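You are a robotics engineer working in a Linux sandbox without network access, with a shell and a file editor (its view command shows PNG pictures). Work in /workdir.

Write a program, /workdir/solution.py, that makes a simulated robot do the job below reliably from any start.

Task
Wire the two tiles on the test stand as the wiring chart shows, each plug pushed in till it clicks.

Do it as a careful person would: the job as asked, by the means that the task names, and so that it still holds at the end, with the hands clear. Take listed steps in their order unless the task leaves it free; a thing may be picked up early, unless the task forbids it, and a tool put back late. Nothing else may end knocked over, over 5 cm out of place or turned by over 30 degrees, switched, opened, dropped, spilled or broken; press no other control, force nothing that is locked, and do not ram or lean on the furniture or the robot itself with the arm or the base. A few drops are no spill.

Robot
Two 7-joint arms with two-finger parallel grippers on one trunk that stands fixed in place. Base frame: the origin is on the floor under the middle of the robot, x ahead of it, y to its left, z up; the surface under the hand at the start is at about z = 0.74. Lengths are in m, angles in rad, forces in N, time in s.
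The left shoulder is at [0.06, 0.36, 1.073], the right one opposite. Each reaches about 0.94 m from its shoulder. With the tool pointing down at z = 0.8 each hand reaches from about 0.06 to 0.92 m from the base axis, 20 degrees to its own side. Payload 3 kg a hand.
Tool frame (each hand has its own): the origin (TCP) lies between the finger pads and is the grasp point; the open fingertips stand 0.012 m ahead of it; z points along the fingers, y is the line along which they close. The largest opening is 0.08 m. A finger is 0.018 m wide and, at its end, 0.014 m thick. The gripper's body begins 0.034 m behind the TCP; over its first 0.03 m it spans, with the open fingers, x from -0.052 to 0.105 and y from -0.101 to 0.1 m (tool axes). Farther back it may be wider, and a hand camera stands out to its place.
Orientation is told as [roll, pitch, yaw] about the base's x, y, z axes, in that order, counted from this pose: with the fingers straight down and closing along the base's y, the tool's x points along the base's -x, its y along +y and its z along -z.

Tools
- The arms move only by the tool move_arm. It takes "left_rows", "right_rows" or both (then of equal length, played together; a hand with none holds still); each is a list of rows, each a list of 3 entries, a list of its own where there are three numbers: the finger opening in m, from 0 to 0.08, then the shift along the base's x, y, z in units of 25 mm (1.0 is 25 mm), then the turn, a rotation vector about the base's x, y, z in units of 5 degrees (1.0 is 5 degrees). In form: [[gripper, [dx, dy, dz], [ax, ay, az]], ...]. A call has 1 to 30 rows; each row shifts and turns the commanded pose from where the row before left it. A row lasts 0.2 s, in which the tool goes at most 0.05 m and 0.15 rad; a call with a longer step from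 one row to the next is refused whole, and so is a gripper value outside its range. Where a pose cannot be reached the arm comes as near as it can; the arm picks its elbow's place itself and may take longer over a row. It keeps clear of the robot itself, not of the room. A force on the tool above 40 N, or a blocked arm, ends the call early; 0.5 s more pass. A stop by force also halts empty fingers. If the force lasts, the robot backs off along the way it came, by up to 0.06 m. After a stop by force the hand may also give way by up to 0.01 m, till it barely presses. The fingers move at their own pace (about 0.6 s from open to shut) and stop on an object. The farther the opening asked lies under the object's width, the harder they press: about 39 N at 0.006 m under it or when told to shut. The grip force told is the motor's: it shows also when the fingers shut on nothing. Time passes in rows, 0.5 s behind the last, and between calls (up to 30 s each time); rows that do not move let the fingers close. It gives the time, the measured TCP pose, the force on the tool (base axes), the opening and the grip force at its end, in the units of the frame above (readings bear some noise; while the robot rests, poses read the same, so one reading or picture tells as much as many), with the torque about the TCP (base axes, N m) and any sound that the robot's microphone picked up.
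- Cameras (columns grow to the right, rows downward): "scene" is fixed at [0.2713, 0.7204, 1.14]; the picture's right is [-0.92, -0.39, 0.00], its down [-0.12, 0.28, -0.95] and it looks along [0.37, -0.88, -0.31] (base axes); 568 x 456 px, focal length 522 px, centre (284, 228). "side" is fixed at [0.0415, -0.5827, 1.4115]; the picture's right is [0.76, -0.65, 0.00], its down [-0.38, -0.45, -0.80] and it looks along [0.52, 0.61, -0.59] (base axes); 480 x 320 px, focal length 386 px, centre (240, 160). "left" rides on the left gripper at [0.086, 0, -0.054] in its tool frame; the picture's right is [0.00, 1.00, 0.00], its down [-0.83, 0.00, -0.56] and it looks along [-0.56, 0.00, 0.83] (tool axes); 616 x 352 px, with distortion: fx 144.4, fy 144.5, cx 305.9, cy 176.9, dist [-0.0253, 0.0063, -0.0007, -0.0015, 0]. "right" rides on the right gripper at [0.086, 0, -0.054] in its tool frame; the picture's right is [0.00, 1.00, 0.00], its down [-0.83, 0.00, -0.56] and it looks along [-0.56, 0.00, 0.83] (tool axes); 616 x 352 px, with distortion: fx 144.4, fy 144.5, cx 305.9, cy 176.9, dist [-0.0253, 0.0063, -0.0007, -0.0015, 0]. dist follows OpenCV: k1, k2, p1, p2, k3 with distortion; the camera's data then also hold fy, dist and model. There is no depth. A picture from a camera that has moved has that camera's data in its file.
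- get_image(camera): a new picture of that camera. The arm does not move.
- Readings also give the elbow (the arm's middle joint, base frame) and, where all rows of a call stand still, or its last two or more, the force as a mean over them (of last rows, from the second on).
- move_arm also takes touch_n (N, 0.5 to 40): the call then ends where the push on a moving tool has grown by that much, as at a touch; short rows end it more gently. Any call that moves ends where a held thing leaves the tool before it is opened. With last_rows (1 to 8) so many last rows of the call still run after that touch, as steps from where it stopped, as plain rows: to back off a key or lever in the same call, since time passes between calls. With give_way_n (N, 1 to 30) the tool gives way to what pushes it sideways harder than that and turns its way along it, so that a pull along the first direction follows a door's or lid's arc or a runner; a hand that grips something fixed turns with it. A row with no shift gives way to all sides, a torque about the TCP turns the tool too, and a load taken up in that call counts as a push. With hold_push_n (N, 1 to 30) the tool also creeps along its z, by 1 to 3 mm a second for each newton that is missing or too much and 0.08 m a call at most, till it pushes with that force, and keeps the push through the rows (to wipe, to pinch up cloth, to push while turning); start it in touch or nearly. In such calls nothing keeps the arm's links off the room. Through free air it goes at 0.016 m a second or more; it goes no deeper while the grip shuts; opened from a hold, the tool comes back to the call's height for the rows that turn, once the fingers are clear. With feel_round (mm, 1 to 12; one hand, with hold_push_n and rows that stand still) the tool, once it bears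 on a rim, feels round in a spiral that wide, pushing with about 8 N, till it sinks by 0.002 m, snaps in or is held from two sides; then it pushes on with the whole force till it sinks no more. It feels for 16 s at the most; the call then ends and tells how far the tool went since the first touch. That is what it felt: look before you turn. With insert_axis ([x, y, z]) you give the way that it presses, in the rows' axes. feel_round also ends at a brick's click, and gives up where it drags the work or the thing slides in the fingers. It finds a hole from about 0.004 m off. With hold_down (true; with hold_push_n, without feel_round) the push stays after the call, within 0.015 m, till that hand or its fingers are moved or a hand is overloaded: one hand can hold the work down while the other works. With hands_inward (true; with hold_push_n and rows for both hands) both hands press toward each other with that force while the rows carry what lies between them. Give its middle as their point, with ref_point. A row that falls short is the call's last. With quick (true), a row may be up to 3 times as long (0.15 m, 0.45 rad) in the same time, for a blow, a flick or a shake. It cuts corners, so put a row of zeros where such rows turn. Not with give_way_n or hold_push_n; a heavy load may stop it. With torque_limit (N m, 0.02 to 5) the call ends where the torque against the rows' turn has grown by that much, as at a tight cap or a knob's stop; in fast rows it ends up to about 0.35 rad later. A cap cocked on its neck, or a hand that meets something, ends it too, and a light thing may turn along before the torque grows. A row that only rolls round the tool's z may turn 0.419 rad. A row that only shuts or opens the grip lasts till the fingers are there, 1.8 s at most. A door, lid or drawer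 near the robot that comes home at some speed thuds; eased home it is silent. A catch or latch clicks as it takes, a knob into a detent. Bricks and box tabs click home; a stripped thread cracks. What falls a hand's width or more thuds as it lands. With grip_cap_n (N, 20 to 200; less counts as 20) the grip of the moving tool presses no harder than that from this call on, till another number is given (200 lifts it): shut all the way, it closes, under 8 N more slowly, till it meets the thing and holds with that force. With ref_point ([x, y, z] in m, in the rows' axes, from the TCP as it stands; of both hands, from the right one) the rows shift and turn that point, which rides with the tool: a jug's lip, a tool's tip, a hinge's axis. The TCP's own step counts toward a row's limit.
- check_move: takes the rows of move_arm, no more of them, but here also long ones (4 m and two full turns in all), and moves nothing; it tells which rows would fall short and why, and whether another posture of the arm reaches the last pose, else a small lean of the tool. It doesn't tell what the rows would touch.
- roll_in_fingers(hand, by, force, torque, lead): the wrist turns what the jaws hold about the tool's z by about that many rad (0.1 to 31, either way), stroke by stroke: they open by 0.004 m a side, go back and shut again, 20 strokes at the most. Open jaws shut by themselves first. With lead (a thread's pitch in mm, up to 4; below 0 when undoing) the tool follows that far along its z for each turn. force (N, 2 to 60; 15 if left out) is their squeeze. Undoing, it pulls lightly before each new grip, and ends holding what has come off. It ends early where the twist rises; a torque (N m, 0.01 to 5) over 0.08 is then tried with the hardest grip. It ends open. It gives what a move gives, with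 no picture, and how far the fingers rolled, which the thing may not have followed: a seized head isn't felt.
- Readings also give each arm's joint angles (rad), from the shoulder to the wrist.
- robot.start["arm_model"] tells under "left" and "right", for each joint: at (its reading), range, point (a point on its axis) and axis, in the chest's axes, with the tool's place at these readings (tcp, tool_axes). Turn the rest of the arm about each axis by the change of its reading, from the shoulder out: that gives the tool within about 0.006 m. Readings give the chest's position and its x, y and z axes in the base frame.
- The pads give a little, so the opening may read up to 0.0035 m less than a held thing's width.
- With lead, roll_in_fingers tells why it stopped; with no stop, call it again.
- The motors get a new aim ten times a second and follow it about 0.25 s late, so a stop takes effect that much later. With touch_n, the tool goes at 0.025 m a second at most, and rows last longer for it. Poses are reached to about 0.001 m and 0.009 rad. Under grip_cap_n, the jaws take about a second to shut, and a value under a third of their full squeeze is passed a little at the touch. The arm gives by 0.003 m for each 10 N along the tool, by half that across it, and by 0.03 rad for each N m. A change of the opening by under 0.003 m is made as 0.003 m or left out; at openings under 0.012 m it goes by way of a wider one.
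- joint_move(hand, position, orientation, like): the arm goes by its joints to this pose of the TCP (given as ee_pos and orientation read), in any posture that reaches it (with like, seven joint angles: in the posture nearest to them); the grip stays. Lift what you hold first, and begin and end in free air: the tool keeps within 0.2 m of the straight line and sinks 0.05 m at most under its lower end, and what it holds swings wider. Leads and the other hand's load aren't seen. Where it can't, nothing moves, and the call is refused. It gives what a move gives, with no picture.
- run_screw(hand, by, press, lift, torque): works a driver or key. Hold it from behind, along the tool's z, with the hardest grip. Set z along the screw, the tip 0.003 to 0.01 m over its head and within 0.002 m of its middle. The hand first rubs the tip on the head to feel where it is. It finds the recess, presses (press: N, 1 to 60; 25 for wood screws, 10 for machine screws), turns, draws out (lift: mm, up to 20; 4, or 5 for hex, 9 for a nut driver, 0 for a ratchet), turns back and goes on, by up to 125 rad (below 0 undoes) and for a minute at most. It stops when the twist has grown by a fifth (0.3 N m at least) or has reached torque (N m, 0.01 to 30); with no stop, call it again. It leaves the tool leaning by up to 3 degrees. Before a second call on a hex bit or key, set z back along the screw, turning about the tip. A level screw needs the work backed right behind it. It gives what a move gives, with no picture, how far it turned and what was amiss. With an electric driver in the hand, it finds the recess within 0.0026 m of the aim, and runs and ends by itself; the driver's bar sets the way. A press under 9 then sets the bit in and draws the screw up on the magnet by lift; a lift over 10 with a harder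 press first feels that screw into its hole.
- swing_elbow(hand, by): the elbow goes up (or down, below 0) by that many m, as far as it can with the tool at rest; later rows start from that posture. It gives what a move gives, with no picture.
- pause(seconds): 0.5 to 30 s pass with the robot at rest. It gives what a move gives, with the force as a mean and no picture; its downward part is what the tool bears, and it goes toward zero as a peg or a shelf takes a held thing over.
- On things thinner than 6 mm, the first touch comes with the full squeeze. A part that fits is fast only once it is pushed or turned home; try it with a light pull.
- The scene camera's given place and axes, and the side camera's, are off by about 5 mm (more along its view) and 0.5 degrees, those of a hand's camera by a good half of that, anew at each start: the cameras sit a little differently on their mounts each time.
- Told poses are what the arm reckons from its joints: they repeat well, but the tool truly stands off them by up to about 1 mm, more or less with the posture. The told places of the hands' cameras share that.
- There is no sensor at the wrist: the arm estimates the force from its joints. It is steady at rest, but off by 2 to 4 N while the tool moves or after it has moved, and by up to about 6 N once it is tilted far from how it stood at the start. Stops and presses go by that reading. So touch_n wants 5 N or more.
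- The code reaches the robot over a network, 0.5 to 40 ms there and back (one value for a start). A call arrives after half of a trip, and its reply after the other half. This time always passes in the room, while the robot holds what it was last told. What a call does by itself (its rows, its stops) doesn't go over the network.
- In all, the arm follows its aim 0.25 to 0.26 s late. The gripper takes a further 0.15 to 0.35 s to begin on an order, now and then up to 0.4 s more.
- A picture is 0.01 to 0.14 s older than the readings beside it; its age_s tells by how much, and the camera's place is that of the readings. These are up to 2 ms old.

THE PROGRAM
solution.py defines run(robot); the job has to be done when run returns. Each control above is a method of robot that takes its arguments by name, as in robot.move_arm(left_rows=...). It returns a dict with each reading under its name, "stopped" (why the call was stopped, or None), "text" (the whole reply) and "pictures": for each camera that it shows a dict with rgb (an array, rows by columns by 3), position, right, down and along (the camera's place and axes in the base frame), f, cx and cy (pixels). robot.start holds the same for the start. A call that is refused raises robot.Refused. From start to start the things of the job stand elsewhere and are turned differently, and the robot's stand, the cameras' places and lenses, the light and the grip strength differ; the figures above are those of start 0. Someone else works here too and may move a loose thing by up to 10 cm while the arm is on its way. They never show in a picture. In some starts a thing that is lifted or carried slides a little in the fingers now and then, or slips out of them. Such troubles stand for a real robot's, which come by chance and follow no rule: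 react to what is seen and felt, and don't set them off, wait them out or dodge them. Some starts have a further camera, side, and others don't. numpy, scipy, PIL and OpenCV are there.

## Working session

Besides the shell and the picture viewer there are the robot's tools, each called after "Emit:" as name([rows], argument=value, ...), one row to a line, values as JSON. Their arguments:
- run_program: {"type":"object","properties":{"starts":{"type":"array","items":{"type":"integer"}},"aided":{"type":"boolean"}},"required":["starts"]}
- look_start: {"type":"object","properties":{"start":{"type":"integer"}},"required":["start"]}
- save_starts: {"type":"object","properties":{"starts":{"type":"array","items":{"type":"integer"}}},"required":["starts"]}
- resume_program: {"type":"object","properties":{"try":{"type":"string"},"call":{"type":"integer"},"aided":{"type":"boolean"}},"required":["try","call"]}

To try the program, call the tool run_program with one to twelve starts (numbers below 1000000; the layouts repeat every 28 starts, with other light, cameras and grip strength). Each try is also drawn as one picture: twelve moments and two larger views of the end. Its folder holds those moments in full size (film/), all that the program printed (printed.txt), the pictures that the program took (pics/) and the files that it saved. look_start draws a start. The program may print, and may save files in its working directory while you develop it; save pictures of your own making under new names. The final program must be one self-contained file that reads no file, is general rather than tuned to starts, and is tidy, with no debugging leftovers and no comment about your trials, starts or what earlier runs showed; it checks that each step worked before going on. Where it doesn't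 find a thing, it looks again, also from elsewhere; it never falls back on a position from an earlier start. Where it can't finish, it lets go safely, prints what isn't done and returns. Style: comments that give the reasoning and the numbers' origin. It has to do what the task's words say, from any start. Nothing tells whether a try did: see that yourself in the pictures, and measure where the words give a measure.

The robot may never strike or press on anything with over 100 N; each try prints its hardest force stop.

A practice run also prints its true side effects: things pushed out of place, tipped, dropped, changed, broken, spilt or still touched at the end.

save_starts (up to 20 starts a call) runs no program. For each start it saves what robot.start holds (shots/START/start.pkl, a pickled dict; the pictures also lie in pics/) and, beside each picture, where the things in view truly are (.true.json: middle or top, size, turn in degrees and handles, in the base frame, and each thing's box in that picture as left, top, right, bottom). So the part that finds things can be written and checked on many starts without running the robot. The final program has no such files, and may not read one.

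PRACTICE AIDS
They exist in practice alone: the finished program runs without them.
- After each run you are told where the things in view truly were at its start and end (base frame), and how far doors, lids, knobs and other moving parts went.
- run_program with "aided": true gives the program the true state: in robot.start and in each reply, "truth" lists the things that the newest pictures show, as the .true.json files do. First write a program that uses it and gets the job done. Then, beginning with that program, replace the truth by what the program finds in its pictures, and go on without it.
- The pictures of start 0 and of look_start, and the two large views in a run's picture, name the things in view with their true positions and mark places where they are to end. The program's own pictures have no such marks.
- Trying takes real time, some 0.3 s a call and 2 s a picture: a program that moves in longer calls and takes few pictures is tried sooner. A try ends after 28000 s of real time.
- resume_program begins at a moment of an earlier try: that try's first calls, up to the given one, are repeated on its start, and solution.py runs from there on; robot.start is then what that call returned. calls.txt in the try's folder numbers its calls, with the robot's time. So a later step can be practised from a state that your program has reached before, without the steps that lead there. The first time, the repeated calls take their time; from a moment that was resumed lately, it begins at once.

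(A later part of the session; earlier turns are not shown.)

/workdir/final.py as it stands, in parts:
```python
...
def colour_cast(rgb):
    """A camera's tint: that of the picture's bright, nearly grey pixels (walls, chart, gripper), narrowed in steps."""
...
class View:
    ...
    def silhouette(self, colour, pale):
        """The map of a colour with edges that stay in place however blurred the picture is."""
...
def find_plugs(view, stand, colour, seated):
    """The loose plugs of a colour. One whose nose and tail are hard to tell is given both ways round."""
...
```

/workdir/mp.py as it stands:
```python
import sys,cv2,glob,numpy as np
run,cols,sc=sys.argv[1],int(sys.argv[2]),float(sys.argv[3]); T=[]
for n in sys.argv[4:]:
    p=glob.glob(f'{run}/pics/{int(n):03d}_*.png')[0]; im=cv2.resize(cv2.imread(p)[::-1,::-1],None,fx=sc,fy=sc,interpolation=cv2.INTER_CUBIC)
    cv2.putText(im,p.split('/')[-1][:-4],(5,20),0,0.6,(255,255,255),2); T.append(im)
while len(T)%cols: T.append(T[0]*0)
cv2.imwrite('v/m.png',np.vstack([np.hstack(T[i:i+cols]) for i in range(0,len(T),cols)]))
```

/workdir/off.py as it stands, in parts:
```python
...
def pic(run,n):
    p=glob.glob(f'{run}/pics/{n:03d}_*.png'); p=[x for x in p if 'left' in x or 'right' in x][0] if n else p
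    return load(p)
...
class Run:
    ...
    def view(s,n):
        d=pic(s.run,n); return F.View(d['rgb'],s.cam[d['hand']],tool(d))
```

Emit:
run_program(starts=[102,86,111,106,108,109,110,87,96,95,85,84])

```text
start 102: the program ran to its end; ended at 664 s after 422 calls; force stops 1, the hardest at 40 N; side effects: none; picture: runs/028_start102/film.png
truly, at the start (base frame, m): power lead middle [0.483, 0.108, 0.744]; power plug middle [0.571, 0.167, 0.747], turned -81.0 degrees; power plug middle [0.583, 0.073, 0.747], turned -85.0 degrees; data lead middle [0.547, 0.098, 0.743]; data plug middle [0.652, 0.115, 0.747], turned -107.0 degrees; data plug middle [0.626, 0.023, 0.747], turned -105.0 degrees; data lead middle [0.567, -0.09, 0.743]; data plug middle [0.655, -0.028, 0.747], turned -81.0 degrees; data plug middle [0.67, -0.123, 0.747], turned -81.0 degrees; power lead middle [0.451, -0.127, 0.743]; power plug middle [0.557, -0.125, 0.747], turned -116.0 degrees; power plug middle [0.515, -0.212, 0.747], turned -116.0 degrees; tile test stand middle [0.781, 0.013, 0.801], turned -95.0 degrees; thumb nut middle [0.57, 0.418, 0.747], turned -90.0 degrees; thumb nut middle [0.64, 0.418, 0.747], turned -90.0 degrees
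truly, at the end (base frame, m): power lead middle [0.642, 0.13, 0.783]; power plug middle [0.738, 0.178, 0.802], turned -95.0 degrees; power plug middle [0.729, 0.063, 0.802], turned -95.0 degrees; data lead middle [0.661, 0.136, 0.78]; data plug middle [0.747, 0.239, 0.802], turned -93.0 degrees; data plug middle [0.726, 0.019, 0.802], turned -98.0 degrees; data lead middle [0.642, 0.025, 0.781]; data plug middle [0.734, 0.115, 0.802], turned -93.0 degrees; data plug middle [0.716, -0.078, 0.802], turned -97.0 degrees; power lead middle [0.623, -0.074, 0.786]; power plug middle [0.72, -0.025, 0.802], turned -96.0 degrees; power plug middle [0.709, -0.141, 0.802], turned -95.0 degrees; thumb nut middle [0.57, 0.418, 0.747], turned -90.0 degrees; controller card middle [0.568, 0.48, 0.747], turned -90.0 degrees; sign surround middle [0.48, 0.585, 0.752], turned -90.0 degrees; red dot matrix block middle [0.568, 0.545, 0.747], turned -80.0 degrees
tile A 5V - driver 5V A: the plug sits askew in the fingers
All four leads clicked home.

start 86: the program ran to its end; ended at 4209 s after 2313 calls; force stops 6, the hardest at 48 N; side effects: none; picture: runs/028_start86/film.png
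truly, at the start (base frame, m): power lead middle [0.432, 0.231, 0.743]; power plug middle [0.49, 0.32, 0.747], turned -60.0 degrees; power plug middle [0.538, 0.237, 0.747], turned -60.0 degrees; data lead middle [0.474, 0.104, 0.743]; data plug middle [0.571, 0.15, 0.747], turned -91.0 degrees; data plug middle [0.57, 0.054, 0.747], turned -91.0 degrees; data lead middle [0.4, 0.02, 0.744]; data plug middle [0.496, 0.07, 0.747], turned -89.0 degrees; data plug middle [0.497, -0.026, 0.747], turned -89.0 degrees; power lead middle [0.592, -0.31, 0.743]; power plug middle [0.68, -0.252, 0.747], turned -83.0 degrees; power plug middle [0.691, -0.347, 0.747], turned -83.0 degrees; tile test stand middle [0.68, 0.042, 0.801], turned -85.0 degrees; thumb nut middle [0.47, 0.468, 0.747], turned -90.0 degrees; thumb nut middle [0.54, 0.468, 0.747], turned -90.0 degrees; wiring chart middle [0.87, 0.039, 0.898], turned -91.0 degrees
truly, at the end (base frame, m): power lead middle [0.437, 0.12, 0.747]; power plug middle [0.52, 0.189, 0.748], turned -93.0 degrees; power plug middle [0.535, 0.063, 0.747], turned -111.0 degrees; data lead middle [0.401, 0.145, 0.743]; data plug middle [0.487, 0.134, 0.747], turned -110.0 degrees; data plug middle [0.496, 0.099, 0.747], turned -103.0 degrees; data lead middle [0.394, 0.154, 0.746]; data plug middle [0.466, 0.157, 0.747], turned -103.0 degrees; data plug middle [0.509, 0.112, 0.747], turned -103.0 degrees; power lead middle [0.564, -0.049, 0.781]; power plug middle [0.637, -0.122, 0.802], turned -86.0 degrees; power plug middle [0.626, -0.007, 0.801], turned -84.0 degrees; thumb nut middle [0.47, 0.468, 0.747], turned -90.0 degrees; thumb nut middle [0.54, 0.468, 0.747], turned -90.0 degrees; controller card middle [0.468,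 0.53, 0.747], turned -90.0 degrees; buzzer middle [0.54, 0.53, 0.753], turned -90.0 degrees
 5V A: the plug sits askew in the fingers
tile A 5V - driver 5V A: the plug sits askew in the fingers
tile A 5V - driver 5V A: the fingers missed the cord
tile A 5V - driver 5V A: the left hand was held up on its way
tile A 5V - driver 5V A: the left hand was held up on its way
tile A 5V - driver 5V A: the left hand was held up on its way
tile A 5V - driver 5V A: the left hand was held up on its way
tile A 5V - driver 5V A: the left hand was held up on its way
tile A IN - driver DATA: the plug is not where it was seen
tile A IN - driver DATA: the plug is not where it was seen
tile A IN - driver DATA: the plug is not where it was seen
tile A IN - driver DATA: the plug is not where it was seen
tile A IN - driver DATA: the plug is not where it was seen
tile A IN - driver DATA: the plug is not where it was seen
tile A IN - driver DATA: the plug is not where it was seen
tile A IN - driver DATA: the plug is not where it was seen
tile A IN - driver DATA: the plug is not where it was seen
tile A IN - driver DATA: the plug is not where it was seen
tile A IN - driver DATA: the plug is not where it was seen
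tile A OUT - tile B IN: the plug is not where it was seen
tile A OUT - tile B IN: the plug is not where it was seen
tile A OUT - tile B IN: the plug is not where it was seen
tile A OUT - tile B IN: the plug is not where it was seen
tile A OUT - tile B IN: the plug is not where it was seen
tile A OUT - tile B IN: the plug is not where it was seen
tile A OUT - tile B IN: the plug is not where it was seen
tile A OUT - tile B IN: the plug is not where it was seen
tile A OUT - tile B IN: the plug is not where it was seen
tile A OUT - tile B IN: the plug is not where it was seen
tile A OUT - tile B IN: the plug is not where it was seen
tile A OUT - tile B IN: the plug is not where it was seen
tile A 5V - driver 5V A: the plug sits askew in the fingers
tile A 5V - driver 5V A: the plug sits askew in the fingers
tile A 5V - driver 5V A: the left hand was held up on its way
tile A 5V - driver 5V A: the plug sits askew in the fingers
tile A 5V - driver 5V A: the plug sits askew in the fingers
tile A 5V - driver 5V A: the left hand was held up on its way
tile A 5V - driver 5V A: the plug sits askew in the fingers
tile A 5V - driver 5V A: the plug sits askew in the fingers
tile A 5V - driver 5V A: the left hand was held up on its way
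tile A 5V - driver 5V A: the plug sits askew in the fingers
Not wired: tile A IN - driver DATA; tile A OUT - tile B IN; tile A 5V - driver 5V A

start 111: the program ran to its end; ended at 2337 s after 1412 calls; force stops 13, the hardest at 41 N; side effects: none; picture: runs/028_start111/film.png
truly, at the start (base frame, m): power lead middle [0.458, 0.155, 0.743]; power plug middle [0.547, 0.213, 0.747], turned -83.0 degrees; power plug middle [0.558, 0.118, 0.747], turned -83.0 degrees; data lead middle [0.548, 0.092, 0.743]; data plug middle [0.636, 0.118, 0.747], turned -93.0 degrees; data plug middle [0.631, 0.022, 0.747], turned -93.0 degrees; data lead middle [0.562, -0.082, 0.743]; data plug middle [0.662, -0.043, 0.747], turned -95.0 degrees; data plug middle [0.654, -0.139, 0.747], turned -95.0 degrees; power lead middle [0.554, -0.304, 0.743]; power plug middle [0.609, -0.213, 0.747], turned -58.0 degrees; power plug middle [0.66, -0.295, 0.747], turned -58.0 degrees; thumb nut middle [0.57, 0.468, 0.747], turned -90.0 degrees
truly, at the end (base frame, m): power lead middle [0.582, 0.013, 0.743]; power plug middle [0.535, 0.117, 0.747], turned 12.0 degrees; power plug middle [0.566, 0.083, 0.749], turned 39.0 degrees; data lead middle [0.63, 0.31, 0.774]; data plug middle [0.736, 0.376, 0.802], turned -113.0 degrees; data plug middle [0.642, 0.177, 0.803], turned -118.0 degrees; data lead middle [0.571, 0.201, 0.807]; data plug middle [0.599, 0.088, 0.803], turned -116.0 degrees; data plug middle [0.682, 0.264, 0.802], turned -113.0 degrees; power lead middle [0.517, 0.034, 0.748]; power plug middle [0.531, -0.084, 0.747], turned 20.0 degrees; power plug middle [0.543, -0.023, 0.747], turned -17.0 degrees; thumb nut middle [0.57, 0.468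, 0.747], turned -90.0 degrees; controller card middle [0.568, 0.53, 0.747], turned -90.0 degrees; thumb nut middle [0.64, 0.468, 0.747], turned -90.0 degrees; buzzer middle [0.64, 0.53, 0.753], turned -90.0 degrees
r 5V A: the left hand was held up on its way
tile A 5V - driver 5V A: the fingers missed the cord
tile A 5V - driver 5V A: a cord is caught
driver 5V B - tile B 5V: the fingers missed the cord
driver 5V B - tile B 5V: the right hand was held up on its way
driver 5V B - tile B 5V: the right hand was held up on its way
driver 5V B - tile B 5V: the right hand was held up on its way
driver 5V B - tile B 5V: the fingers missed the cord
driver 5V B - tile B 5V: the right hand was held up on its way
driver 5V B - tile B 5V: the right hand was held up on its way
driver 5V B - tile B 5V: the right hand was held up on its way
driver 5V B - tile B 5V: the right hand was held up on its way
driver 5V B - tile B 5V: the right hand was held up on its way
driver 5V B - tile B 5V: the right hand was held up on its way
driver 5V B - tile B 5V: the fingers missed the cord
driver 5V B - tile B 5V: the fingers missed the cord
driver 5V B - tile B 5V: the right hand was held up on its way
tile A 5V - driver 5V A: the fingers missed the cord
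tile A 5V - driver 5V A: the fingers missed the cord
tile A 5V - driver 5V A: the right hand was held up on its way
tile A 5V - driver 5V A: the left hand was held up on its way
tile A 5V - driver 5V A: the left hand was held up on its way
tile A 5V - driver 5V A: the right hand was held up on its way
tile A 5V - driver 5V A: the fingers missed the cord
tile A 5V - driver 5V A: the left hand was held up on its way
tile A 5V - driver 5V A: the right hand was held up on its way
tile A 5V - driver 5V A: the right hand was held up on its way
tile A 5V - driver 5V A: the fingers missed the cord
tile A 5V - driver 5V A: the left hand was held up on its way
tile A 5V - driver 5V A: the plug is not where it was seen
driver 5V B - tile B 5V: the left hand was held up on its way
driver 5V B - tile B 5V: the left hand was held up on its way
driver 5V B - tile B 5V: the left hand was held up on its way
driver 5V B - tile B 5V: the fingers missed the cord
driver 5V B - tile B 5V: the right hand was held up on its way
driver 5V B - tile B 5V: the right hand was held up on its way
driver 5V B - tile B 5V: the right hand was held up on its way
driver 5V B - tile B 5V: neither hand can get at the plug or its cord
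driver 5V B - tile B 5V: the right hand was held up on its way
driver 5V B - tile B 5V: the right hand was held up on its way
driver 5V B - tile B 5V: the right hand was held up on its way
Not wired: tile A 5V - driver 5V A; driver 5V B - tile B 5V

start 106: the program ran to its end; ended at 578 s after 395 calls; force stops 0; side effects: none; picture: runs/028_start106/film.png
truly, at the start (base frame, m): power lead middle [0.584, 0.25, 0.743]; power plug middle [0.639, 0.341, 0.747], turned -58.0 degrees; power plug middle [0.69, 0.26, 0.747], turned -58.0 degrees; data lead middle [0.571, 0.064, 0.743]; data plug middle [0.647, 0.141, 0.747], turned -71.0 degrees; data plug middle [0.678, 0.051, 0.747], turned -71.0 degrees; data lead middle [0.606, -0.083, 0.743]; data plug middle [0.699, -0.048, 0.747], turned -87.0 degrees; data plug middle [0.704, -0.144, 0.747], turned -87.0 degrees; power lead middle [0.468, -0.116, 0.743]; power plug middle [0.562, -0.065, 0.747], turned -88.0 degrees; power plug middle [0.564, -0.161, 0.747], turned -88.0 degrees; thumb nut middle [0.57, 0.468, 0.747], turned -90.0 degrees; thumb nut middle [0.64, 0.468, 0.747], turned -90.0 degrees
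truly, at the end (base frame, m): power lead middle [0.661, 0.074, 0.786]; power plug middle [0.739, 0.019, 0.802], turned -92.0 degrees; power plug middle [0.737, 0.134, 0.801], turned -87.0 degrees; data lead middle [0.664, 0.087, 0.779]; data plug middle [0.74, 0.196, 0.802], turned -88.0 degrees; data plug middle [0.741, -0.025, 0.802], turned -92.0 degrees; data lead middle [0.659, -0.018, 0.781]; data plug middle [0.741, 0.072, 0.802], turned -89.0 degrees; data plug middle [0.741, -0.123, 0.802], turned -92.0 degrees; power lead middle [0.649, -0.129, 0.784]; power plug middle [0.74, -0.07, 0.802], turned -89.0 degrees; power plug middle [0.741, -0.185, 0.802], turned -89.0 degrees; thumb nut middle [0.57, 0.468, 0.747], turned -90.0 degrees; controller card middle [0.568, 0.53, 0.747], turned -90.0 degrees; thumb nut middle [0.64, 0.468, 0.747], turned -90.0 degrees; buzzer middle [0.64, 0.53, 0.753], turned -90.0 degrees
All four leads clicked home.

start 108: the program ran to its end; ended at 580 s after 397 calls; force stops 1, the hardest at 40 N; side effects: none; picture: runs/028_start108/film.png
truly, at the start (base frame, m): power lead middle [0.559, 0.133, 0.743]; power plug middle [0.65, 0.189, 0.747], turned -85.0 degrees; power plug middle [0.657, 0.093, 0.747], turned -85.0 degrees; data lead middle [0.591, -0.017, 0.743]; data plug middle [0.686, 0.034, 0.747], turned -88.0 degrees; data plug middle [0.689, -0.062, 0.747], turned -88.0 degrees; data lead middle [0.549, -0.184, 0.743]; data plug middle [0.623, -0.106, 0.747], turned -70.0 degrees; data plug middle [0.656, -0.196, 0.747], turned -70.0 degrees; power lead middle [0.479, -0.227, 0.744]; power plug middle [0.582, -0.185, 0.747], turned -88.0 degrees; power plug middle [0.566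, -0.281, 0.747], turned -91.0 degrees; thumb nut middle [0.57, 0.368, 0.747], turned -90.0 degrees; thumb nut middle [0.64, 0.368, 0.747], turned -90.0 degrees; buzzer middle [0.64, 0.43, 0.753], turned -90.0 degrees; controller card middle [0.568, 0.43, 0.747], turned -90.0 degrees
truly, at the end (base frame, m): power lead middle [0.656, 0.008, 0.789]; power plug middle [0.732, -0.051, 0.802], turned -94.0 degrees; power plug middle [0.736, 0.064, 0.802], turned -90.0 degrees; data lead middle [0.66, 0.017, 0.78]; data plug middle [0.739, 0.125, 0.802], turned -89.0 degrees; data plug middle [0.734, -0.095, 0.802], turned -94.0 degrees; data lead middle [0.651, -0.093, 0.781]; data plug middle [0.737, 0.002, 0.802], turned -90.0 degrees; data plug middle [0.731, -0.193, 0.802], turned -93.0 degrees; power lead middle [0.638, -0.196, 0.785]; power plug middle [0.731, -0.14, 0.803], turned -91.0 degrees; power plug middle [0.728, -0.256, 0.802], turned -91.0 degrees; sign surround middle [0.48, 0.535, 0.752], turned -90.0 degrees; controller card middle [0.568, 0.43, 0.747], turned -90.0 degrees; thumb nut middle [0.57, 0.368, 0.747], turned -90.0 degrees; red dot matrix block middle [0.568, 0.495, 0.747], turned -80.0 degrees
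All four leads clicked home.

start 109: the program ran to its end; ended at 580 s after 396 calls; force stops 0; side effects: none; picture: runs/028_start109/film.png
truly, at the start (base frame, m): power lead middle [0.563, 0.242, 0.743]; power plug middle [0.669, 0.241, 0.747], turned -118.0 degrees; power plug middle [0.624, 0.156, 0.747], turned -118.0 degrees; data lead middle [0.584, 0.048, 0.743]; data plug middle [0.675, 0.105, 0.747], turned -84.0 degrees; data plug middle [0.684, 0.01, 0.747], turned -84.0 degrees; data lead middle [0.579, -0.111, 0.743]; data plug middle [0.683, -0.081, 0.747], turned -100.0 degrees; data plug middle [0.666, -0.175, 0.747], turned -100.0 degrees; power lead middle [0.596, -0.192, 0.744]; power plug middle [0.677, -0.123, 0.747], turned -76.0 degrees; power plug middle [0.7, -0.216, 0.747], turned -76.0 degrees; tile test stand middle [0.827, -0.029, 0.801], turned -86.0 degrees
truly, at the end (base frame, m): power lead middle [0.684, 0.063, 0.79]; power plug middle [0.767, 0.012, 0.802], turned -88.0 degrees; power plug middle [0.758, 0.126, 0.802], turned -85.0 degrees; data lead middle [0.687, 0.072, 0.781]; data plug middle [0.755, 0.188, 0.802], turned -83.0 degrees; data plug middle [0.772, -0.032, 0.802], turned -87.0 degrees; data lead middle [0.689, -0.04, 0.782]; data plug middle [0.765, 0.064, 0.802], turned -84.0 degrees; data plug middle [0.78, -0.13, 0.802], turned -86.0 degrees; power lead middle [0.687, -0.143, 0.784]; power plug middle [0.774, -0.077, 0.802], turned -86.0 degrees; power plug middle [0.783, -0.192, 0.802], turned -86.0 degrees; thumb nut middle [0.62, 0.418, 0.747], turned -90.0 degrees; controller card middle [0.618, 0.48, 0.747], turned -90.0 degrees; sign surround middle [0.53,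 0.585, 0.752], turned -90.0 degrees; red dot matrix block middle [0.618, 0.545, 0.747], turned -80.0 degrees
All four leads clicked home.

start 110: the program ran to its end; ended at 574 s after 383 calls; force stops 0; side effects: none; picture: runs/028_start110/film.png
truly, at the start (base frame, m): power lead middle [0.508, 0.141, 0.743]; power plug middle [0.598, 0.203, 0.747], turned -81.0 degrees; power plug middle [0.605, 0.107, 0.747], turned -81.0 degrees; data lead middle [0.542, 0.13, 0.744]; data plug middle [0.645, 0.162, 0.747], turned -99.0 degrees; data plug middle [0.63, 0.067, 0.747], turned -98.0 degrees; data lead middle [0.553, -0.054, 0.743]; data plug middle [0.636, 0.015, 0.747], turned -77.0 degrees; data plug middle [0.658, -0.078, 0.747], turned -77.0 degrees; power lead middle [0.514, -0.168, 0.743]; power plug middle [0.569, -0.077, 0.747], turned -57.0 degrees; power plug middle [0.62, -0.157, 0.747], turned -58.0 degrees; thumb nut middle [0.57, 0.468, 0.747], turned -90.0 degrees; thumb nut middle [0.64, 0.468, 0.747], turned -90.0 degrees; controller card middle [0.568, 0.53, 0.747], turned -90.0 degrees; buzzer middle [0.64, 0.53, 0.753], turned -90.0 degrees
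truly, at the end (base frame, m): power lead middle [0.657, 0.182, 0.786]; power plug middle [0.754, 0.232, 0.802], turned -95.0 degrees; power plug middle [0.743, 0.116, 0.802], turned -96.0 degrees; data lead middle [0.673, 0.19, 0.786]; data plug middle [0.762, 0.293, 0.802], turned -93.0 degrees; data plug middle [0.742, 0.073, 0.802], turned -98.0 degrees; data lead middle [0.673, 0.077, 0.778]; data plug middle [0.733, -0.025, 0.802], turned -96.0 degrees; data plug middle [0.749, 0.169, 0.802], turned -94.0 degrees; power lead middle [0.639, -0.025, 0.783]; power plug middle [0.736, 0.029, 0.802], turned -96.0 degrees; power plug middle [0.726, -0.087, 0.802], turned -95.0 degrees; thumb nut middle [0.57, 0.468, 0.747], turned -90.0 degrees; controller card middle [0.568, 0.53, 0.747], turned -90.0 degrees; thumb nut middle [0.64, 0.468, 0.747], turned -90.0 degrees; buzzer middle [0.64, 0.53, 0.753], turned -90.0 degrees
All four leads clicked home.

start 87: the program ran to its end; ended at 665 s after 444 calls; force stops 1, the hardest at 40 N; side effects: none; picture: runs/028_start87/film.png
truly, at the start (base frame, m): power lead middle [0.535, 0.086, 0.744]; power plug middle [0.625, 0.144, 0.747], turned -83.0 degrees; power plug middle [0.634, 0.048, 0.747], turned -83.0 degrees; data lead middle [0.608, 0.081, 0.743]; data plug middle [0.7, 0.138, 0.747], turned -85.0 degrees; data plug middle [0.709, 0.042, 0.747], turned -85.0 degrees; data lead middle [0.603, -0.106, 0.743]; data plug middle [0.699, -0.061, 0.747], turned -92.0 degrees; data plug middle [0.7, -0.157, 0.747], turned -92.0 degrees; power lead middle [0.608, -0.141, 0.744]; power plug middle [0.71, -0.111, 0.747], turned -99.0 degrees; power plug middle [0.692, -0.205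, 0.747], turned -102.0 degrees; thumb nut middle [0.62, 0.418, 0.747], turned -90.0 degrees; thumb nut middle [0.69, 0.418, 0.747], turned -90.0 degrees; controller card middle [0.618, 0.48, 0.747], turned -90.0 degrees; buzzer middle [0.69, 0.48, 0.753], turned -90.0 degrees
truly, at the end (base frame, m): power lead middle [0.664, 0.04, 0.783]; power plug middle [0.757, 0.097, 0.802], turned -91.0 degrees; power plug middle [0.754, -0.019, 0.802], turned -91.0 degrees; data lead middle [0.684, 0.05, 0.777]; data plug middle [0.761, 0.158, 0.802], turned -90.0 degrees; data plug middle [0.756, -0.063, 0.802], turned -93.0 degrees; data lead middle [0.673, -0.062, 0.781]; data plug middle [0.758, 0.034, 0.802], turned -90.0 degrees; data plug middle [0.754, -0.161, 0.802], turned -92.0 degrees; power lead middle [0.66, -0.165, 0.784]; power plug middle [0.752, -0.107, 0.802], turned -91.0 degrees; power plug middle [0.751, -0.223, 0.801], turned -91.0 degrees; thumb nut middle [0.62, 0.418, 0.747], turned -90.0 degrees; controller card middle [0.618, 0.48, 0.747], turned -90.0 degrees; sign surround middle [0.53, 0.585, 0.752], turned -90.0 degrees; red dot matrix block middle [0.618, 0.545, 0.747], turned -80.0 degrees
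All four leads clicked home.

start 96: the program ran to its end; ended at 748 s after 498 calls; force stops 0; side effects: none; picture: runs/028_start96/film.png
truly, at the start (base frame, m): power lead middle [0.541, 0.116, 0.743]; power plug middle [0.609, 0.198, 0.747], turned -67.0 degrees; power plug middle [0.647, 0.11, 0.747], turned -67.0 degrees; data lead middle [0.636, 0.181, 0.743]; data plug middle [0.735, 0.223, 0.747], turned -93.0 degrees; data plug middle [0.729, 0.128, 0.747], turned -93.0 degrees; data lead middle [0.619, -0.064, 0.743]; data plug middle [0.704, 0.003, 0.747], turned -78.0 degrees; data plug middle [0.724, -0.091, 0.747], turned -78.0 degrees; power lead middle [0.706, -0.3, 0.743]; power plug middle [0.8, -0.251, 0.747], turned -89.0 degrees; power plug middle [0.802, -0.347, 0.747], turned -89.0 degrees; thumb nut middle [0.62, 0.468, 0.747], turned -90.0 degrees; thumb nut middle [0.69, 0.468, 0.747], turned -90.0 degrees; controller card middle [0.618, 0.53, 0.747], turned -90.0 degrees
truly, at the end (base frame, m): power lead middle [0.679, 0.149, 0.783]; power plug middle [0.77, 0.208, 0.802], turned -89.0 degrees; power plug middle [0.771, 0.093, 0.802], turned -89.0 degrees; data lead middle [0.695, 0.158, 0.781]; data plug middle [0.77, 0.27, 0.802], turned -87.0 degrees; data plug middle [0.774, 0.049, 0.802], turned -92.0 degrees; data lead middle [0.689, 0.046, 0.784]; data plug middle [0.771, 0.146, 0.802], turned -87.0 degrees; data plug middle [0.775, -0.049, 0.802], turned -91.0 degrees; power lead middle [0.726, -0.018, 0.8]; power plug middle [0.774, -0.111, 0.802], turned -91.0 degrees; power plug middle [0.772, 0.004, 0.802], turned 95.0 degrees; thumb nut middle [0.62, 0.468, 0.747], turned -90.0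 degrees; controller card middle [0.618, 0.53, 0.747], turned -90.0 degrees; sign surround middle [0.53, 0.635, 0.752], turned -90.0 degrees; thumb nut middle [0.69, 0.468, 0.747], turned -90.0 degrees
driver 5V B - tile B 5V: the plug sits askew in the fingers
All four leads clicked home.

start 95: the program ran to its end; ended at 582 s after 386 calls; force stops 0; side effects: none; picture: runs/028_start95/film.png
truly, at the start (base frame, m): power lead middle [0.581, 0.353, 0.743]; power plug middle [0.687, 0.351, 0.747], turned -118.0 degrees; power plug middle [0.642, 0.266, 0.747], turned -118.0 degrees; data lead middle [0.519, 0.102, 0.743]; data plug middle [0.627, 0.101, 0.747], turned -117.0 degrees; data plug middle [0.583, 0.015, 0.747], turned -117.0 degrees; data lead middle [0.578, -0.045, 0.743]; data plug middle [0.69, -0.038, 0.747], turned -118.0 degrees; data plug middle [0.645, -0.123, 0.747], turned -118.0 degrees; power lead middle [0.509, -0.178, 0.743]; power plug middle [0.614, -0.194, 0.747], turned -126.0 degrees; power plug middle [0.558, -0.272, 0.747], turned -126.0 degrees; thumb nut middle [0.57, 0.468, 0.747], turned -90.0 degrees; tile test stand middle [0.786, 0.014, 0.801], turned -87.0 degrees; thumb nut middle [0.64, 0.468, 0.747], turned -90.0 degrees; buzzer middle [0.64, 0.53, 0.753], turned -90.0 degrees
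truly, at the end (base frame, m): power lead middle [0.696, 0.075, 0.8]; power plug middle [0.727, 0.056, 0.802], turned -88.0 degrees; power plug middle [0.721, 0.171, 0.802], turned -85.0 degrees; data lead middle [0.648, 0.117, 0.785]; data plug middle [0.72, 0.233, 0.802], turned -85.0 degrees; data plug middle [0.731, 0.012, 0.802], turned -88.0 degrees; data lead middle [0.647, 0.004, 0.785]; data plug middle [0.726, 0.109, 0.802], turned -87.0 degrees; data plug middle [0.734, -0.085, 0.802], turned -89.0 degrees; power lead middle [0.658, -0.078, 0.784]; power plug middle [0.737, -0.147, 0.802], turned -89.0 degrees; power plug middle [0.73, -0.032, 0.801], turned -87.0 degrees; thumb nut middle [0.57, 0.468, 0.747], turned -90.0 degrees; controller card middle [0.568, 0.53, 0.747], turned -90.0 degrees; thumb nut middle [0.64, 0.468, 0.747], turned -90.0 degrees; buzzer middle [0.64, 0.53, 0.753], turned -90.0 degrees
All four leads clicked home.

start 85: the program ran to its end; ended at 556 s after 378 calls; force stops 0; side effects: none; picture: runs/028_start85/film.png
truly, at the start (base frame, m): power lead middle [0.525, 0.283, 0.743]; power plug middle [0.631, 0.283, 0.747], turned -117.0 degrees; power plug middle [0.588, 0.198, 0.747], turned -117.0 degrees; data lead middle [0.449, -0.023, 0.744]; data plug middle [0.554, 0.003, 0.747], turned -102.0 degrees; data plug middle [0.533, -0.091, 0.747], turned -103.0 degrees; data lead middle [0.5, -0.08, 0.743]; data plug middle [0.606, -0.062, 0.747], turned -107.0 degrees; data plug middle [0.579, -0.154, 0.747], turned -107.0 degrees; power lead middle [0.501, -0.25, 0.743]; power plug middle [0.607, -0.262, 0.747], turned -123.0 degrees; power plug middle [0.554, -0.342, 0.747], turned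 -123.0 degrees; tile test stand middle [0.742, -0.008, 0.801], turned -83.0 degrees; thumb nut middle [0.59, 0.418, 0.747], turned -90.0 degrees; thumb nut middle [0.52, 0.418, 0.747], turned -90.0 degrees
truly, at the end (base frame, m): power lead middle [0.594, 0.081, 0.791]; power plug middle [0.681, 0.029, 0.802], turned -85.0 degrees; power plug middle [0.666, 0.143, 0.801], turned -81.0 degrees; data lead middle [0.597, 0.086, 0.782]; data plug middle [0.661, 0.205, 0.802], turned -81.0 degrees; data plug middle [0.687, -0.014, 0.802], turned -86.0 degrees; data lead middle [0.603, -0.024, 0.786]; data plug middle [0.676, 0.082, 0.802], turned -83.0 degrees; data plug middle [0.698, -0.112, 0.802], turned -85.0 degrees; power lead middle [0.62, -0.11, 0.784]; power plug middle [0.703, -0.173, 0.802], turned -85.0 degrees; power plug middle [0.69, -0.059, 0.802], turned -83.0 degrees; thumb nut middle [0.52, 0.418, 0.747], turned -90.0 degrees; controller card middle [0.518, 0.48, 0.747], turned -90.0 degrees; buzzer middle [0.59, 0.48, 0.753], turned -90.0 degrees; thumb nut middle [0.59, 0.418, 0.747], turned -90.0 degrees
All four leads clicked home.

start 84: the program ran to its end; ended at 530 s after 367 calls; force stops 1, the hardest at 40 N; side effects: none; picture: runs/028_start84/film.png
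truly, at the start (base frame, m): power lead middle [0.429, 0.149, 0.743]; power plug middle [0.491, 0.235, 0.747], turned -63.0 degrees; power plug middle [0.535, 0.149, 0.747], turned -63.0 degrees; data lead middle [0.515, 0.081, 0.743]; data plug middle [0.609, 0.141, 0.747], turned -88.0 degrees; data plug middle [0.612, 0.045, 0.747], turned -88.0 degrees; data lead middle [0.504, -0.097, 0.743]; data plug middle [0.604, -0.056, 0.747], turned -94.0 degrees; data plug middle [0.597, -0.152, 0.747], turned -94.0 degrees; power lead middle [0.516, -0.362, 0.743]; power plug middle [0.585, -0.282, 0.747], turned -68.0 degrees; power plug middle [0.621, -0.371, 0.747], turned -68.0 degrees; thumb nut middle [0.59, 0.418, 0.747], turned -90.0 degrees; tile test stand middle [0.731, -0.058, 0.801], turned -97.0 degrees; thumb nut middle [0.52, 0.418, 0.747], turned -90.0 degrees; buzzer middle [0.59, 0.48, 0.753], turned -90.0 degrees
truly, at the end (base frame, m): power lead middle [0.609, 0.051, 0.789]; power plug middle [0.679, -0.006, 0.802], turned -100.0 degrees; power plug middle [0.695, 0.108, 0.802], turned -96.0 degrees; data lead middle [0.612, 0.067, 0.785]; data plug middle [0.704, 0.169, 0.802], turned -95.0 degrees; data plug middle [0.676, -0.05, 0.802], turned -100.0 degrees; data lead middle [0.592, -0.04, 0.785]; data plug middle [0.689, 0.046, 0.802], turned -96.0 degrees; data plug middle [0.663, -0.147, 0.802], turned -98.0 degrees; power lead middle [0.588, -0.127, 0.784]; power plug middle [0.652, -0.208, 0.802], turned -99.0 degrees; power plug middle [0.668, -0.094, 0.802], turned -97.0 degrees; thumb nut middle [0.52, 0.418, 0.747], turned -90.0 degrees; controller card middle [0.518, 0.48, 0.747], turned -90.0 degrees; buzzer middle [0.59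, 0.48, 0.753], turned -90.0 degrees; thumb nut middle [0.59, 0.418, 0.747], turned -90.0 degrees
All four leads clicked home.
```

```bash
cd /workdir && uniq -c runs/028_start86/printed.txt | head -30; echo; uniq -c runs/028_start111/printed.txt | head -14; ls runs/028_start86/pics | grep png | sort -n | head -75 | tr '\n' ' '; echo; ls runs/028_start111/pics | grep png | sort -n | sed -n 18,75p | tr '\n' ' '
```

```text
     10 tile A IN - driver DATA: the plug is not where it was seen
     11 tile A OUT - tile B IN: the plug is not where it was seen
      2 tile A 5V - driver 5V A: the plug sits askew in the fingers
      1 tile A 5V - driver 5V A: the left hand was held up on its way
      2 tile A 5V - driver 5V A: the plug sits askew in the fingers
      1 tile A 5V - driver 5V A: the fingers missed the cord
      5 tile A 5V - driver 5V A: the left hand was held up on its way
     11 tile A IN - driver DATA: the plug is not where it was seen
     12 tile A OUT - tile B IN: the plug is not where it was seen
      2 tile A 5V - driver 5V A: the plug sits askew in the fingers
      1 tile A 5V - driver 5V A: the left hand was held up on its way
      2 tile A 5V - driver 5V A: the plug sits askew in the fingers
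      1 tile A 5V - driver 5V A: the left hand was held up on its way
      2 tile A 5V - driver 5V A: the plug sits askew in the fingers
      1 tile A 5V - driver 5V A: the left hand was held up on its way
      1 tile A 5V - driver 5V A: the plug sits askew in the fingers
      1 Not wired: tile A IN - driver DATA; tile A OUT - tile B IN; tile A 5V - driver 5V A

      1 tile A 5V - driver 5V A: the left hand was held up on its way
      2 tile A 5V - driver 5V A: a cord is caught
      1 tile A 5V - driver 5V A: the fingers did not close on the plug alone
      3 tile A 5V - driver 5V A: a cord is caught
      2 tile A 5V - driver 5V A: the left hand was held up on its way
      1 tile A 5V - driver 5V A: the fingers missed the cord
      1 tile A 5V - driver 5V A: a cord is caught
      1 driver 5V B - tile B 5V: the fingers missed the cord
      3 driver 5V B - tile B 5V: the right hand was held up on its way
      1 driver 5V B - tile B 5V: the fingers missed the cord
      6 driver 5V B - tile B 5V: the right hand was held up on its way
      2 driver 5V B - tile B 5V: the fingers missed the cord
      1 driver 5V B - tile B 5V: the right hand was held up on its way
      2 tile A 5V - driver 5V A: the fingers missed the cord
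000_left.png 000_right.png 000_scene.png 000_side.png 004_left.png 009_left.png 012_left.png 016_left.png 019_left.png 022_left.png 026_left.png 033_right.png 036_right.png 040_right.png 043_right.png 046_right.png 050_right.png 056_left.png 059_left.png 063_left.png 068_right.png 075_left.png 079_left.png 090_left.png 094_left.png 097_left.png 102_right.png 108_left.png 114_left.png 118_left.png 121_left.png 126_right.png 132_left.png 138_left.png 142_left.png 145_left.png 150_right.png 156_left.png 161_left.png 165_left.png 168_left.png 173_right.png 179_left.png 188_left.png 191_left.png 195_left.png 199_right.png 204_right.png 214_left.png 217_left.png 221_left.png 225_right.png 231_left.png 236_left.png 239_left.png 243_left.png 247_right.png 253_left.png 258_left.png 261_left.png 264_left.png 269_right.png 274_left.png 280_left.png 283_left.png 286_left.png 290_right.png 296_left.png 305_left.png 308_left.png 311_left.png 315_right.png 321_left.png 329_left.png 333_left.png 
056_left.png 061_left.png 065_left.png 071_left.png 104_left.png 109_left.png 113_left.png 119_left.png 150_left.png 156_right.png 159_right.png 165_right.png 196_left.png 201_left.png 204_left.png 210_left.png 239_left.png 243_left.png 252_left.png 255_left.png 259_left.png 263_left.png 272_left.png 275_left.png 278_left.png 282_left.png 286_left.png 298_left.png 301_left.png 304_left.png 308_left.png 311_left.png 314_left.png 318_left.png 321_left.png 333_left.png 336_left.png 339_left.png 342_left.png 346_left.png 349_left.png 353_left.png 356_left.png 367_left.png 371_left.png 374_left.png 377_left.png 380_left.png 383_left.png 389_right.png 392_right.png 400_left.png 403_left.png 406_left.png 410_left.png 413_left.png 416_left.png 421_right.png 
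```

```bash
cd /workdir && python mp.py runs/028_start86 3 0.85 56 59 63 68 75 79 90 94 97 102 108 114
```

```text
(no output)
```

View /workdir/v/m.png

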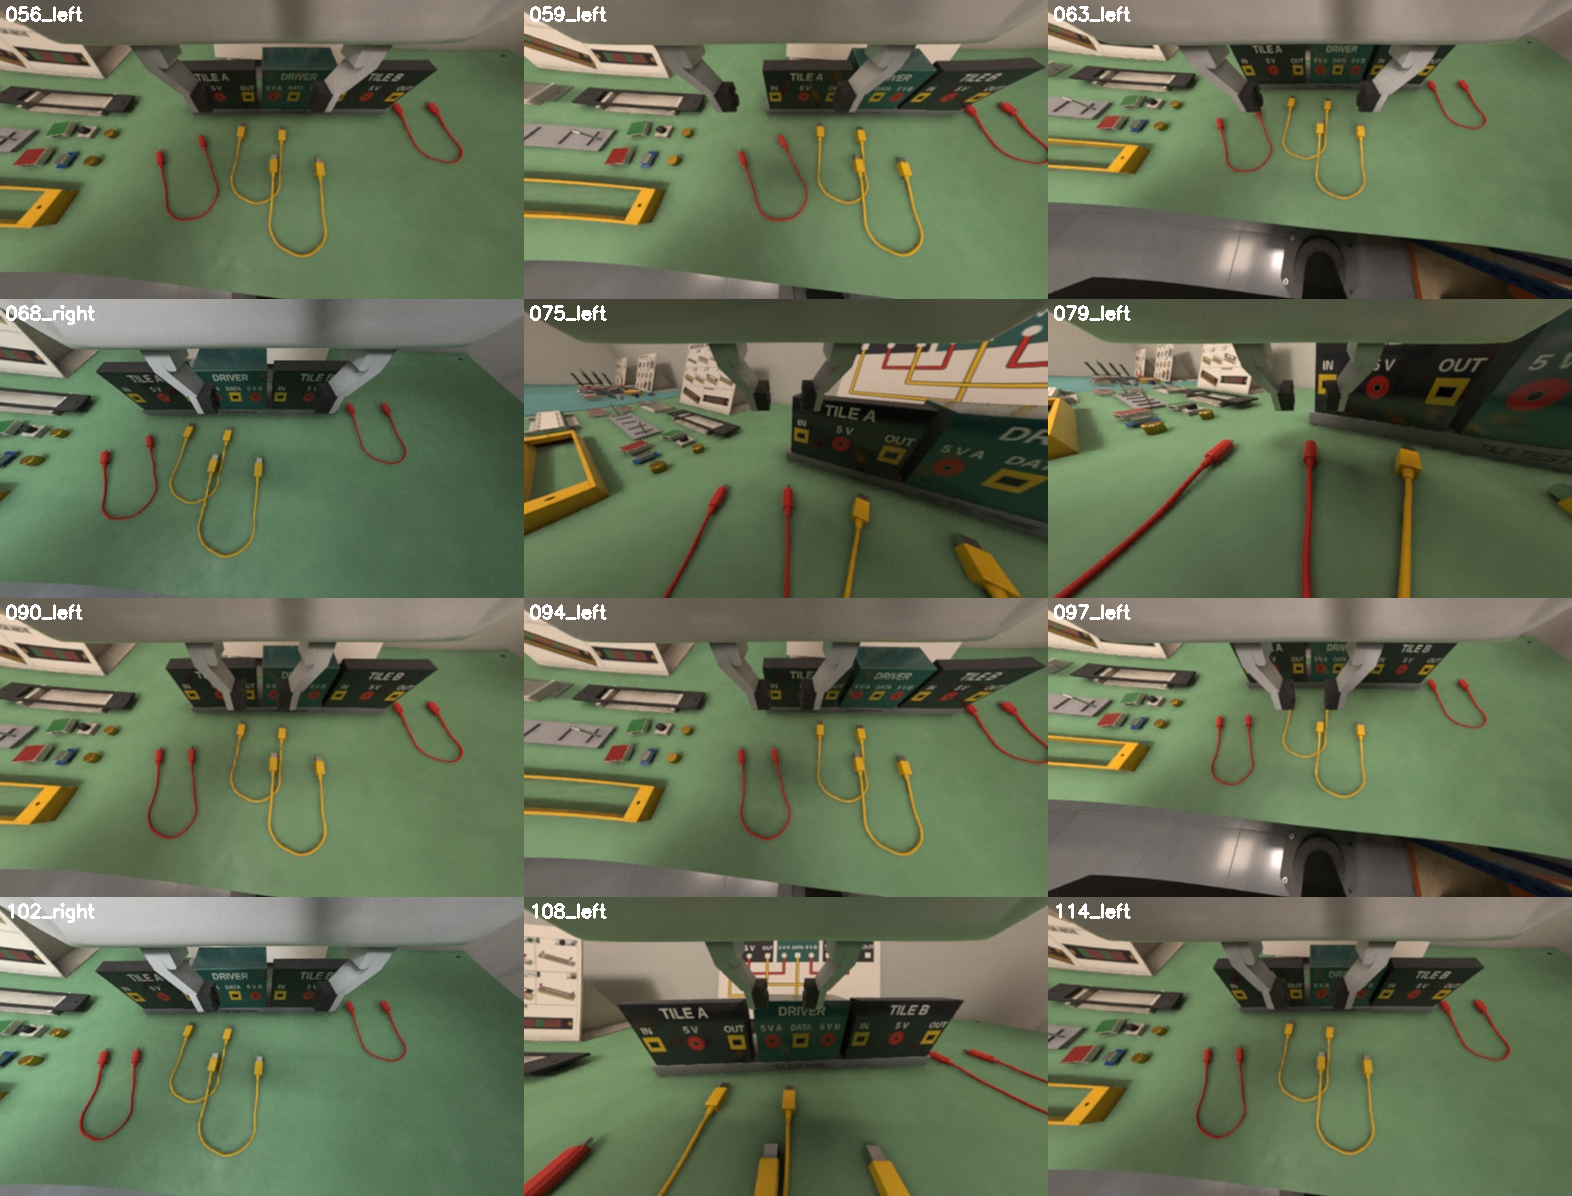

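```bash
cd /workdir && cat > e1.py <<'EOF'
from off import *
R=Run('runs/028_start86'); print({h:R.cam[h].cast for h in R.cam}); st=R.stand['left']
T=[]
for n in (90,108,102):
    v=R.view(n); m=lambda x:np.dstack([(x*255).astype(np.uint8)]*3)
    T.append(np.hstack([v.rgb.clip(0,255).astype(np.uint8)[::-1,::-1,::-1],m(v.maps['yellow'])[::-1,::-1],m(v.silhouette('yellow',False))[::-1,::-1]]))
    print(n,[(p.centre,round(p.likeness,2)) for p in F.find_plugs(v,R.stand[pic(R.run,n)['hand']],'yellow',set())] if n!=108 else '')
    print(F.colour_cast(pic(R.run,n)['rgb']))
im=np.hstack([cv2.imread(f'runs/028_start86/pics/000_{h}.png') for h in('left','right','left')])
cv2.imwrite('v/m.png',cv2.resize(np.vstack(T+[im]),None,fx=0.75,fy=0.75,interpolation=cv2.INTER_AREA))
EOF
OMP_NUM_THREADS=1 python e1.py
```

```text
{'left': array([0.979, 1.195, 0.855], dtype=float32), 'right': array([1.027, 1.015, 0.954], dtype=float32)}
90 [(array([ 0.492, -0.025,  0.747]), np.float64(0.68)), (array([ 0.495, -0.026,  0.747]), np.float64(0.66)), (array([0.494, 0.068, 0.747]), np.float64(0.74)), (array([0.49 , 0.068, 0.747]), np.float64(0.7))]
[0.977 1.194 0.858]
108 
[0.982 1.197 0.851]
102 [(array([0.569, 0.057, 0.75 ]), np.float64(0.86)), (array([ 0.496, -0.025,  0.75 ]), np.float64(1.08)), (array([0.571, 0.153, 0.75 ]), np.float64(0.82)), (array([0.494, 0.071, 0.75 ]), np.float64(0.98)), (array([0.495, 0.068, 0.75 ]), np.float64(0.87)), (array([0.568, 0.152, 0.75 ]), np.float64(0.68)), (array([0.564, 0.056, 0.75 ]), np.float64(0.68))]
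[0.91  1.202 0.916]
```

View /workdir/v/m.png

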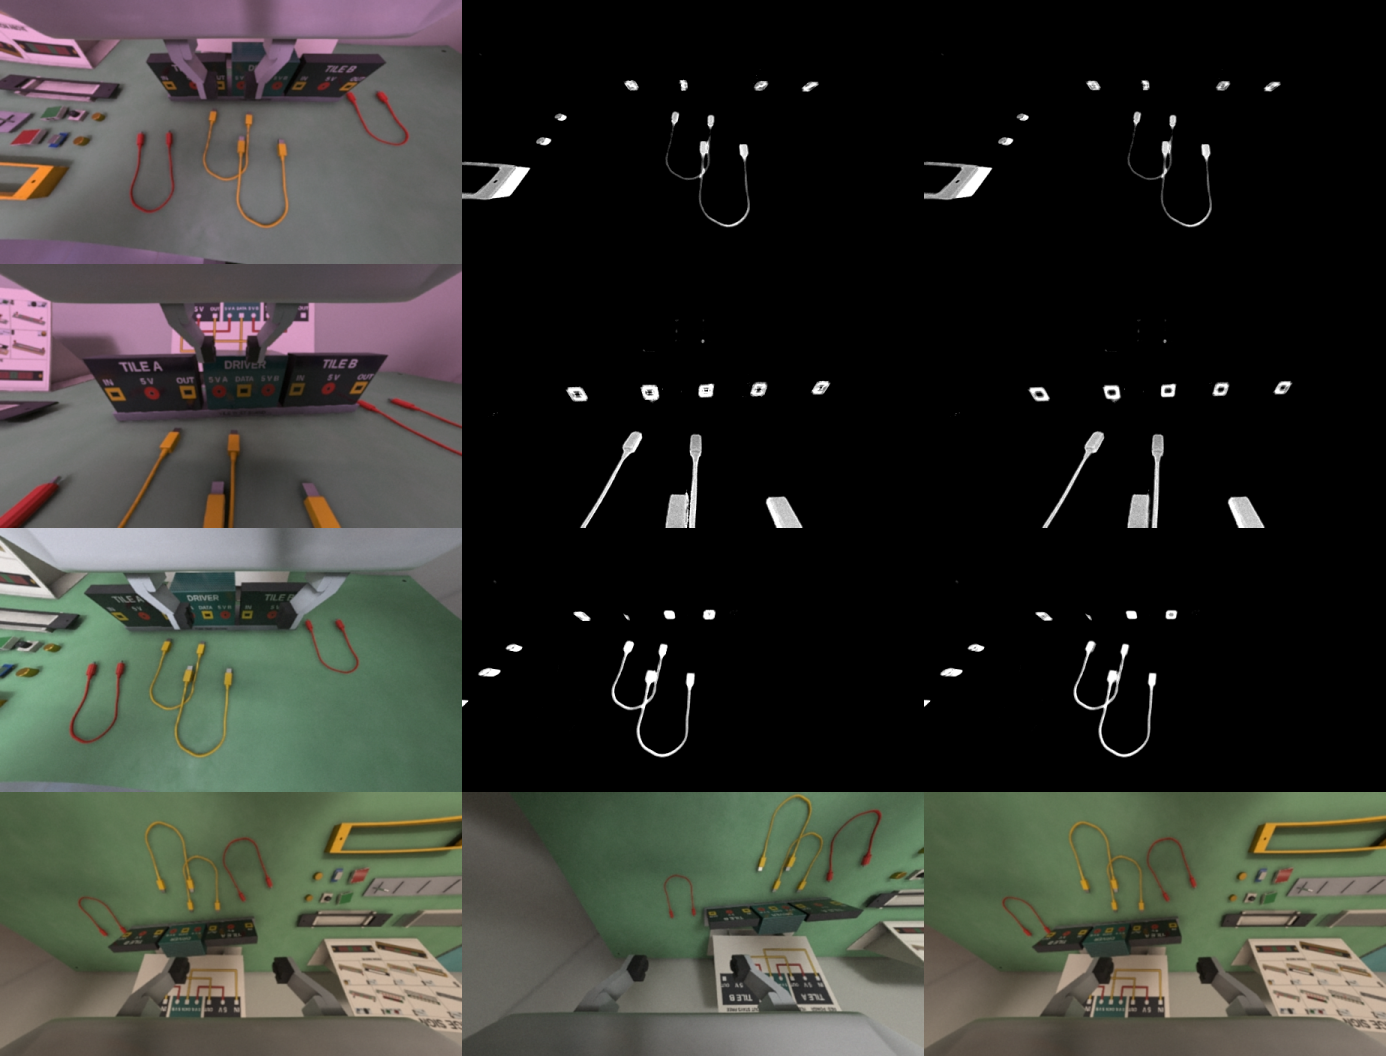

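```bash
cd /workdir && python mp.py runs/028_start111 3 0.85 239 243 252 263 272 282 286 298 318 321 333 353
```

```text
(no output)
```

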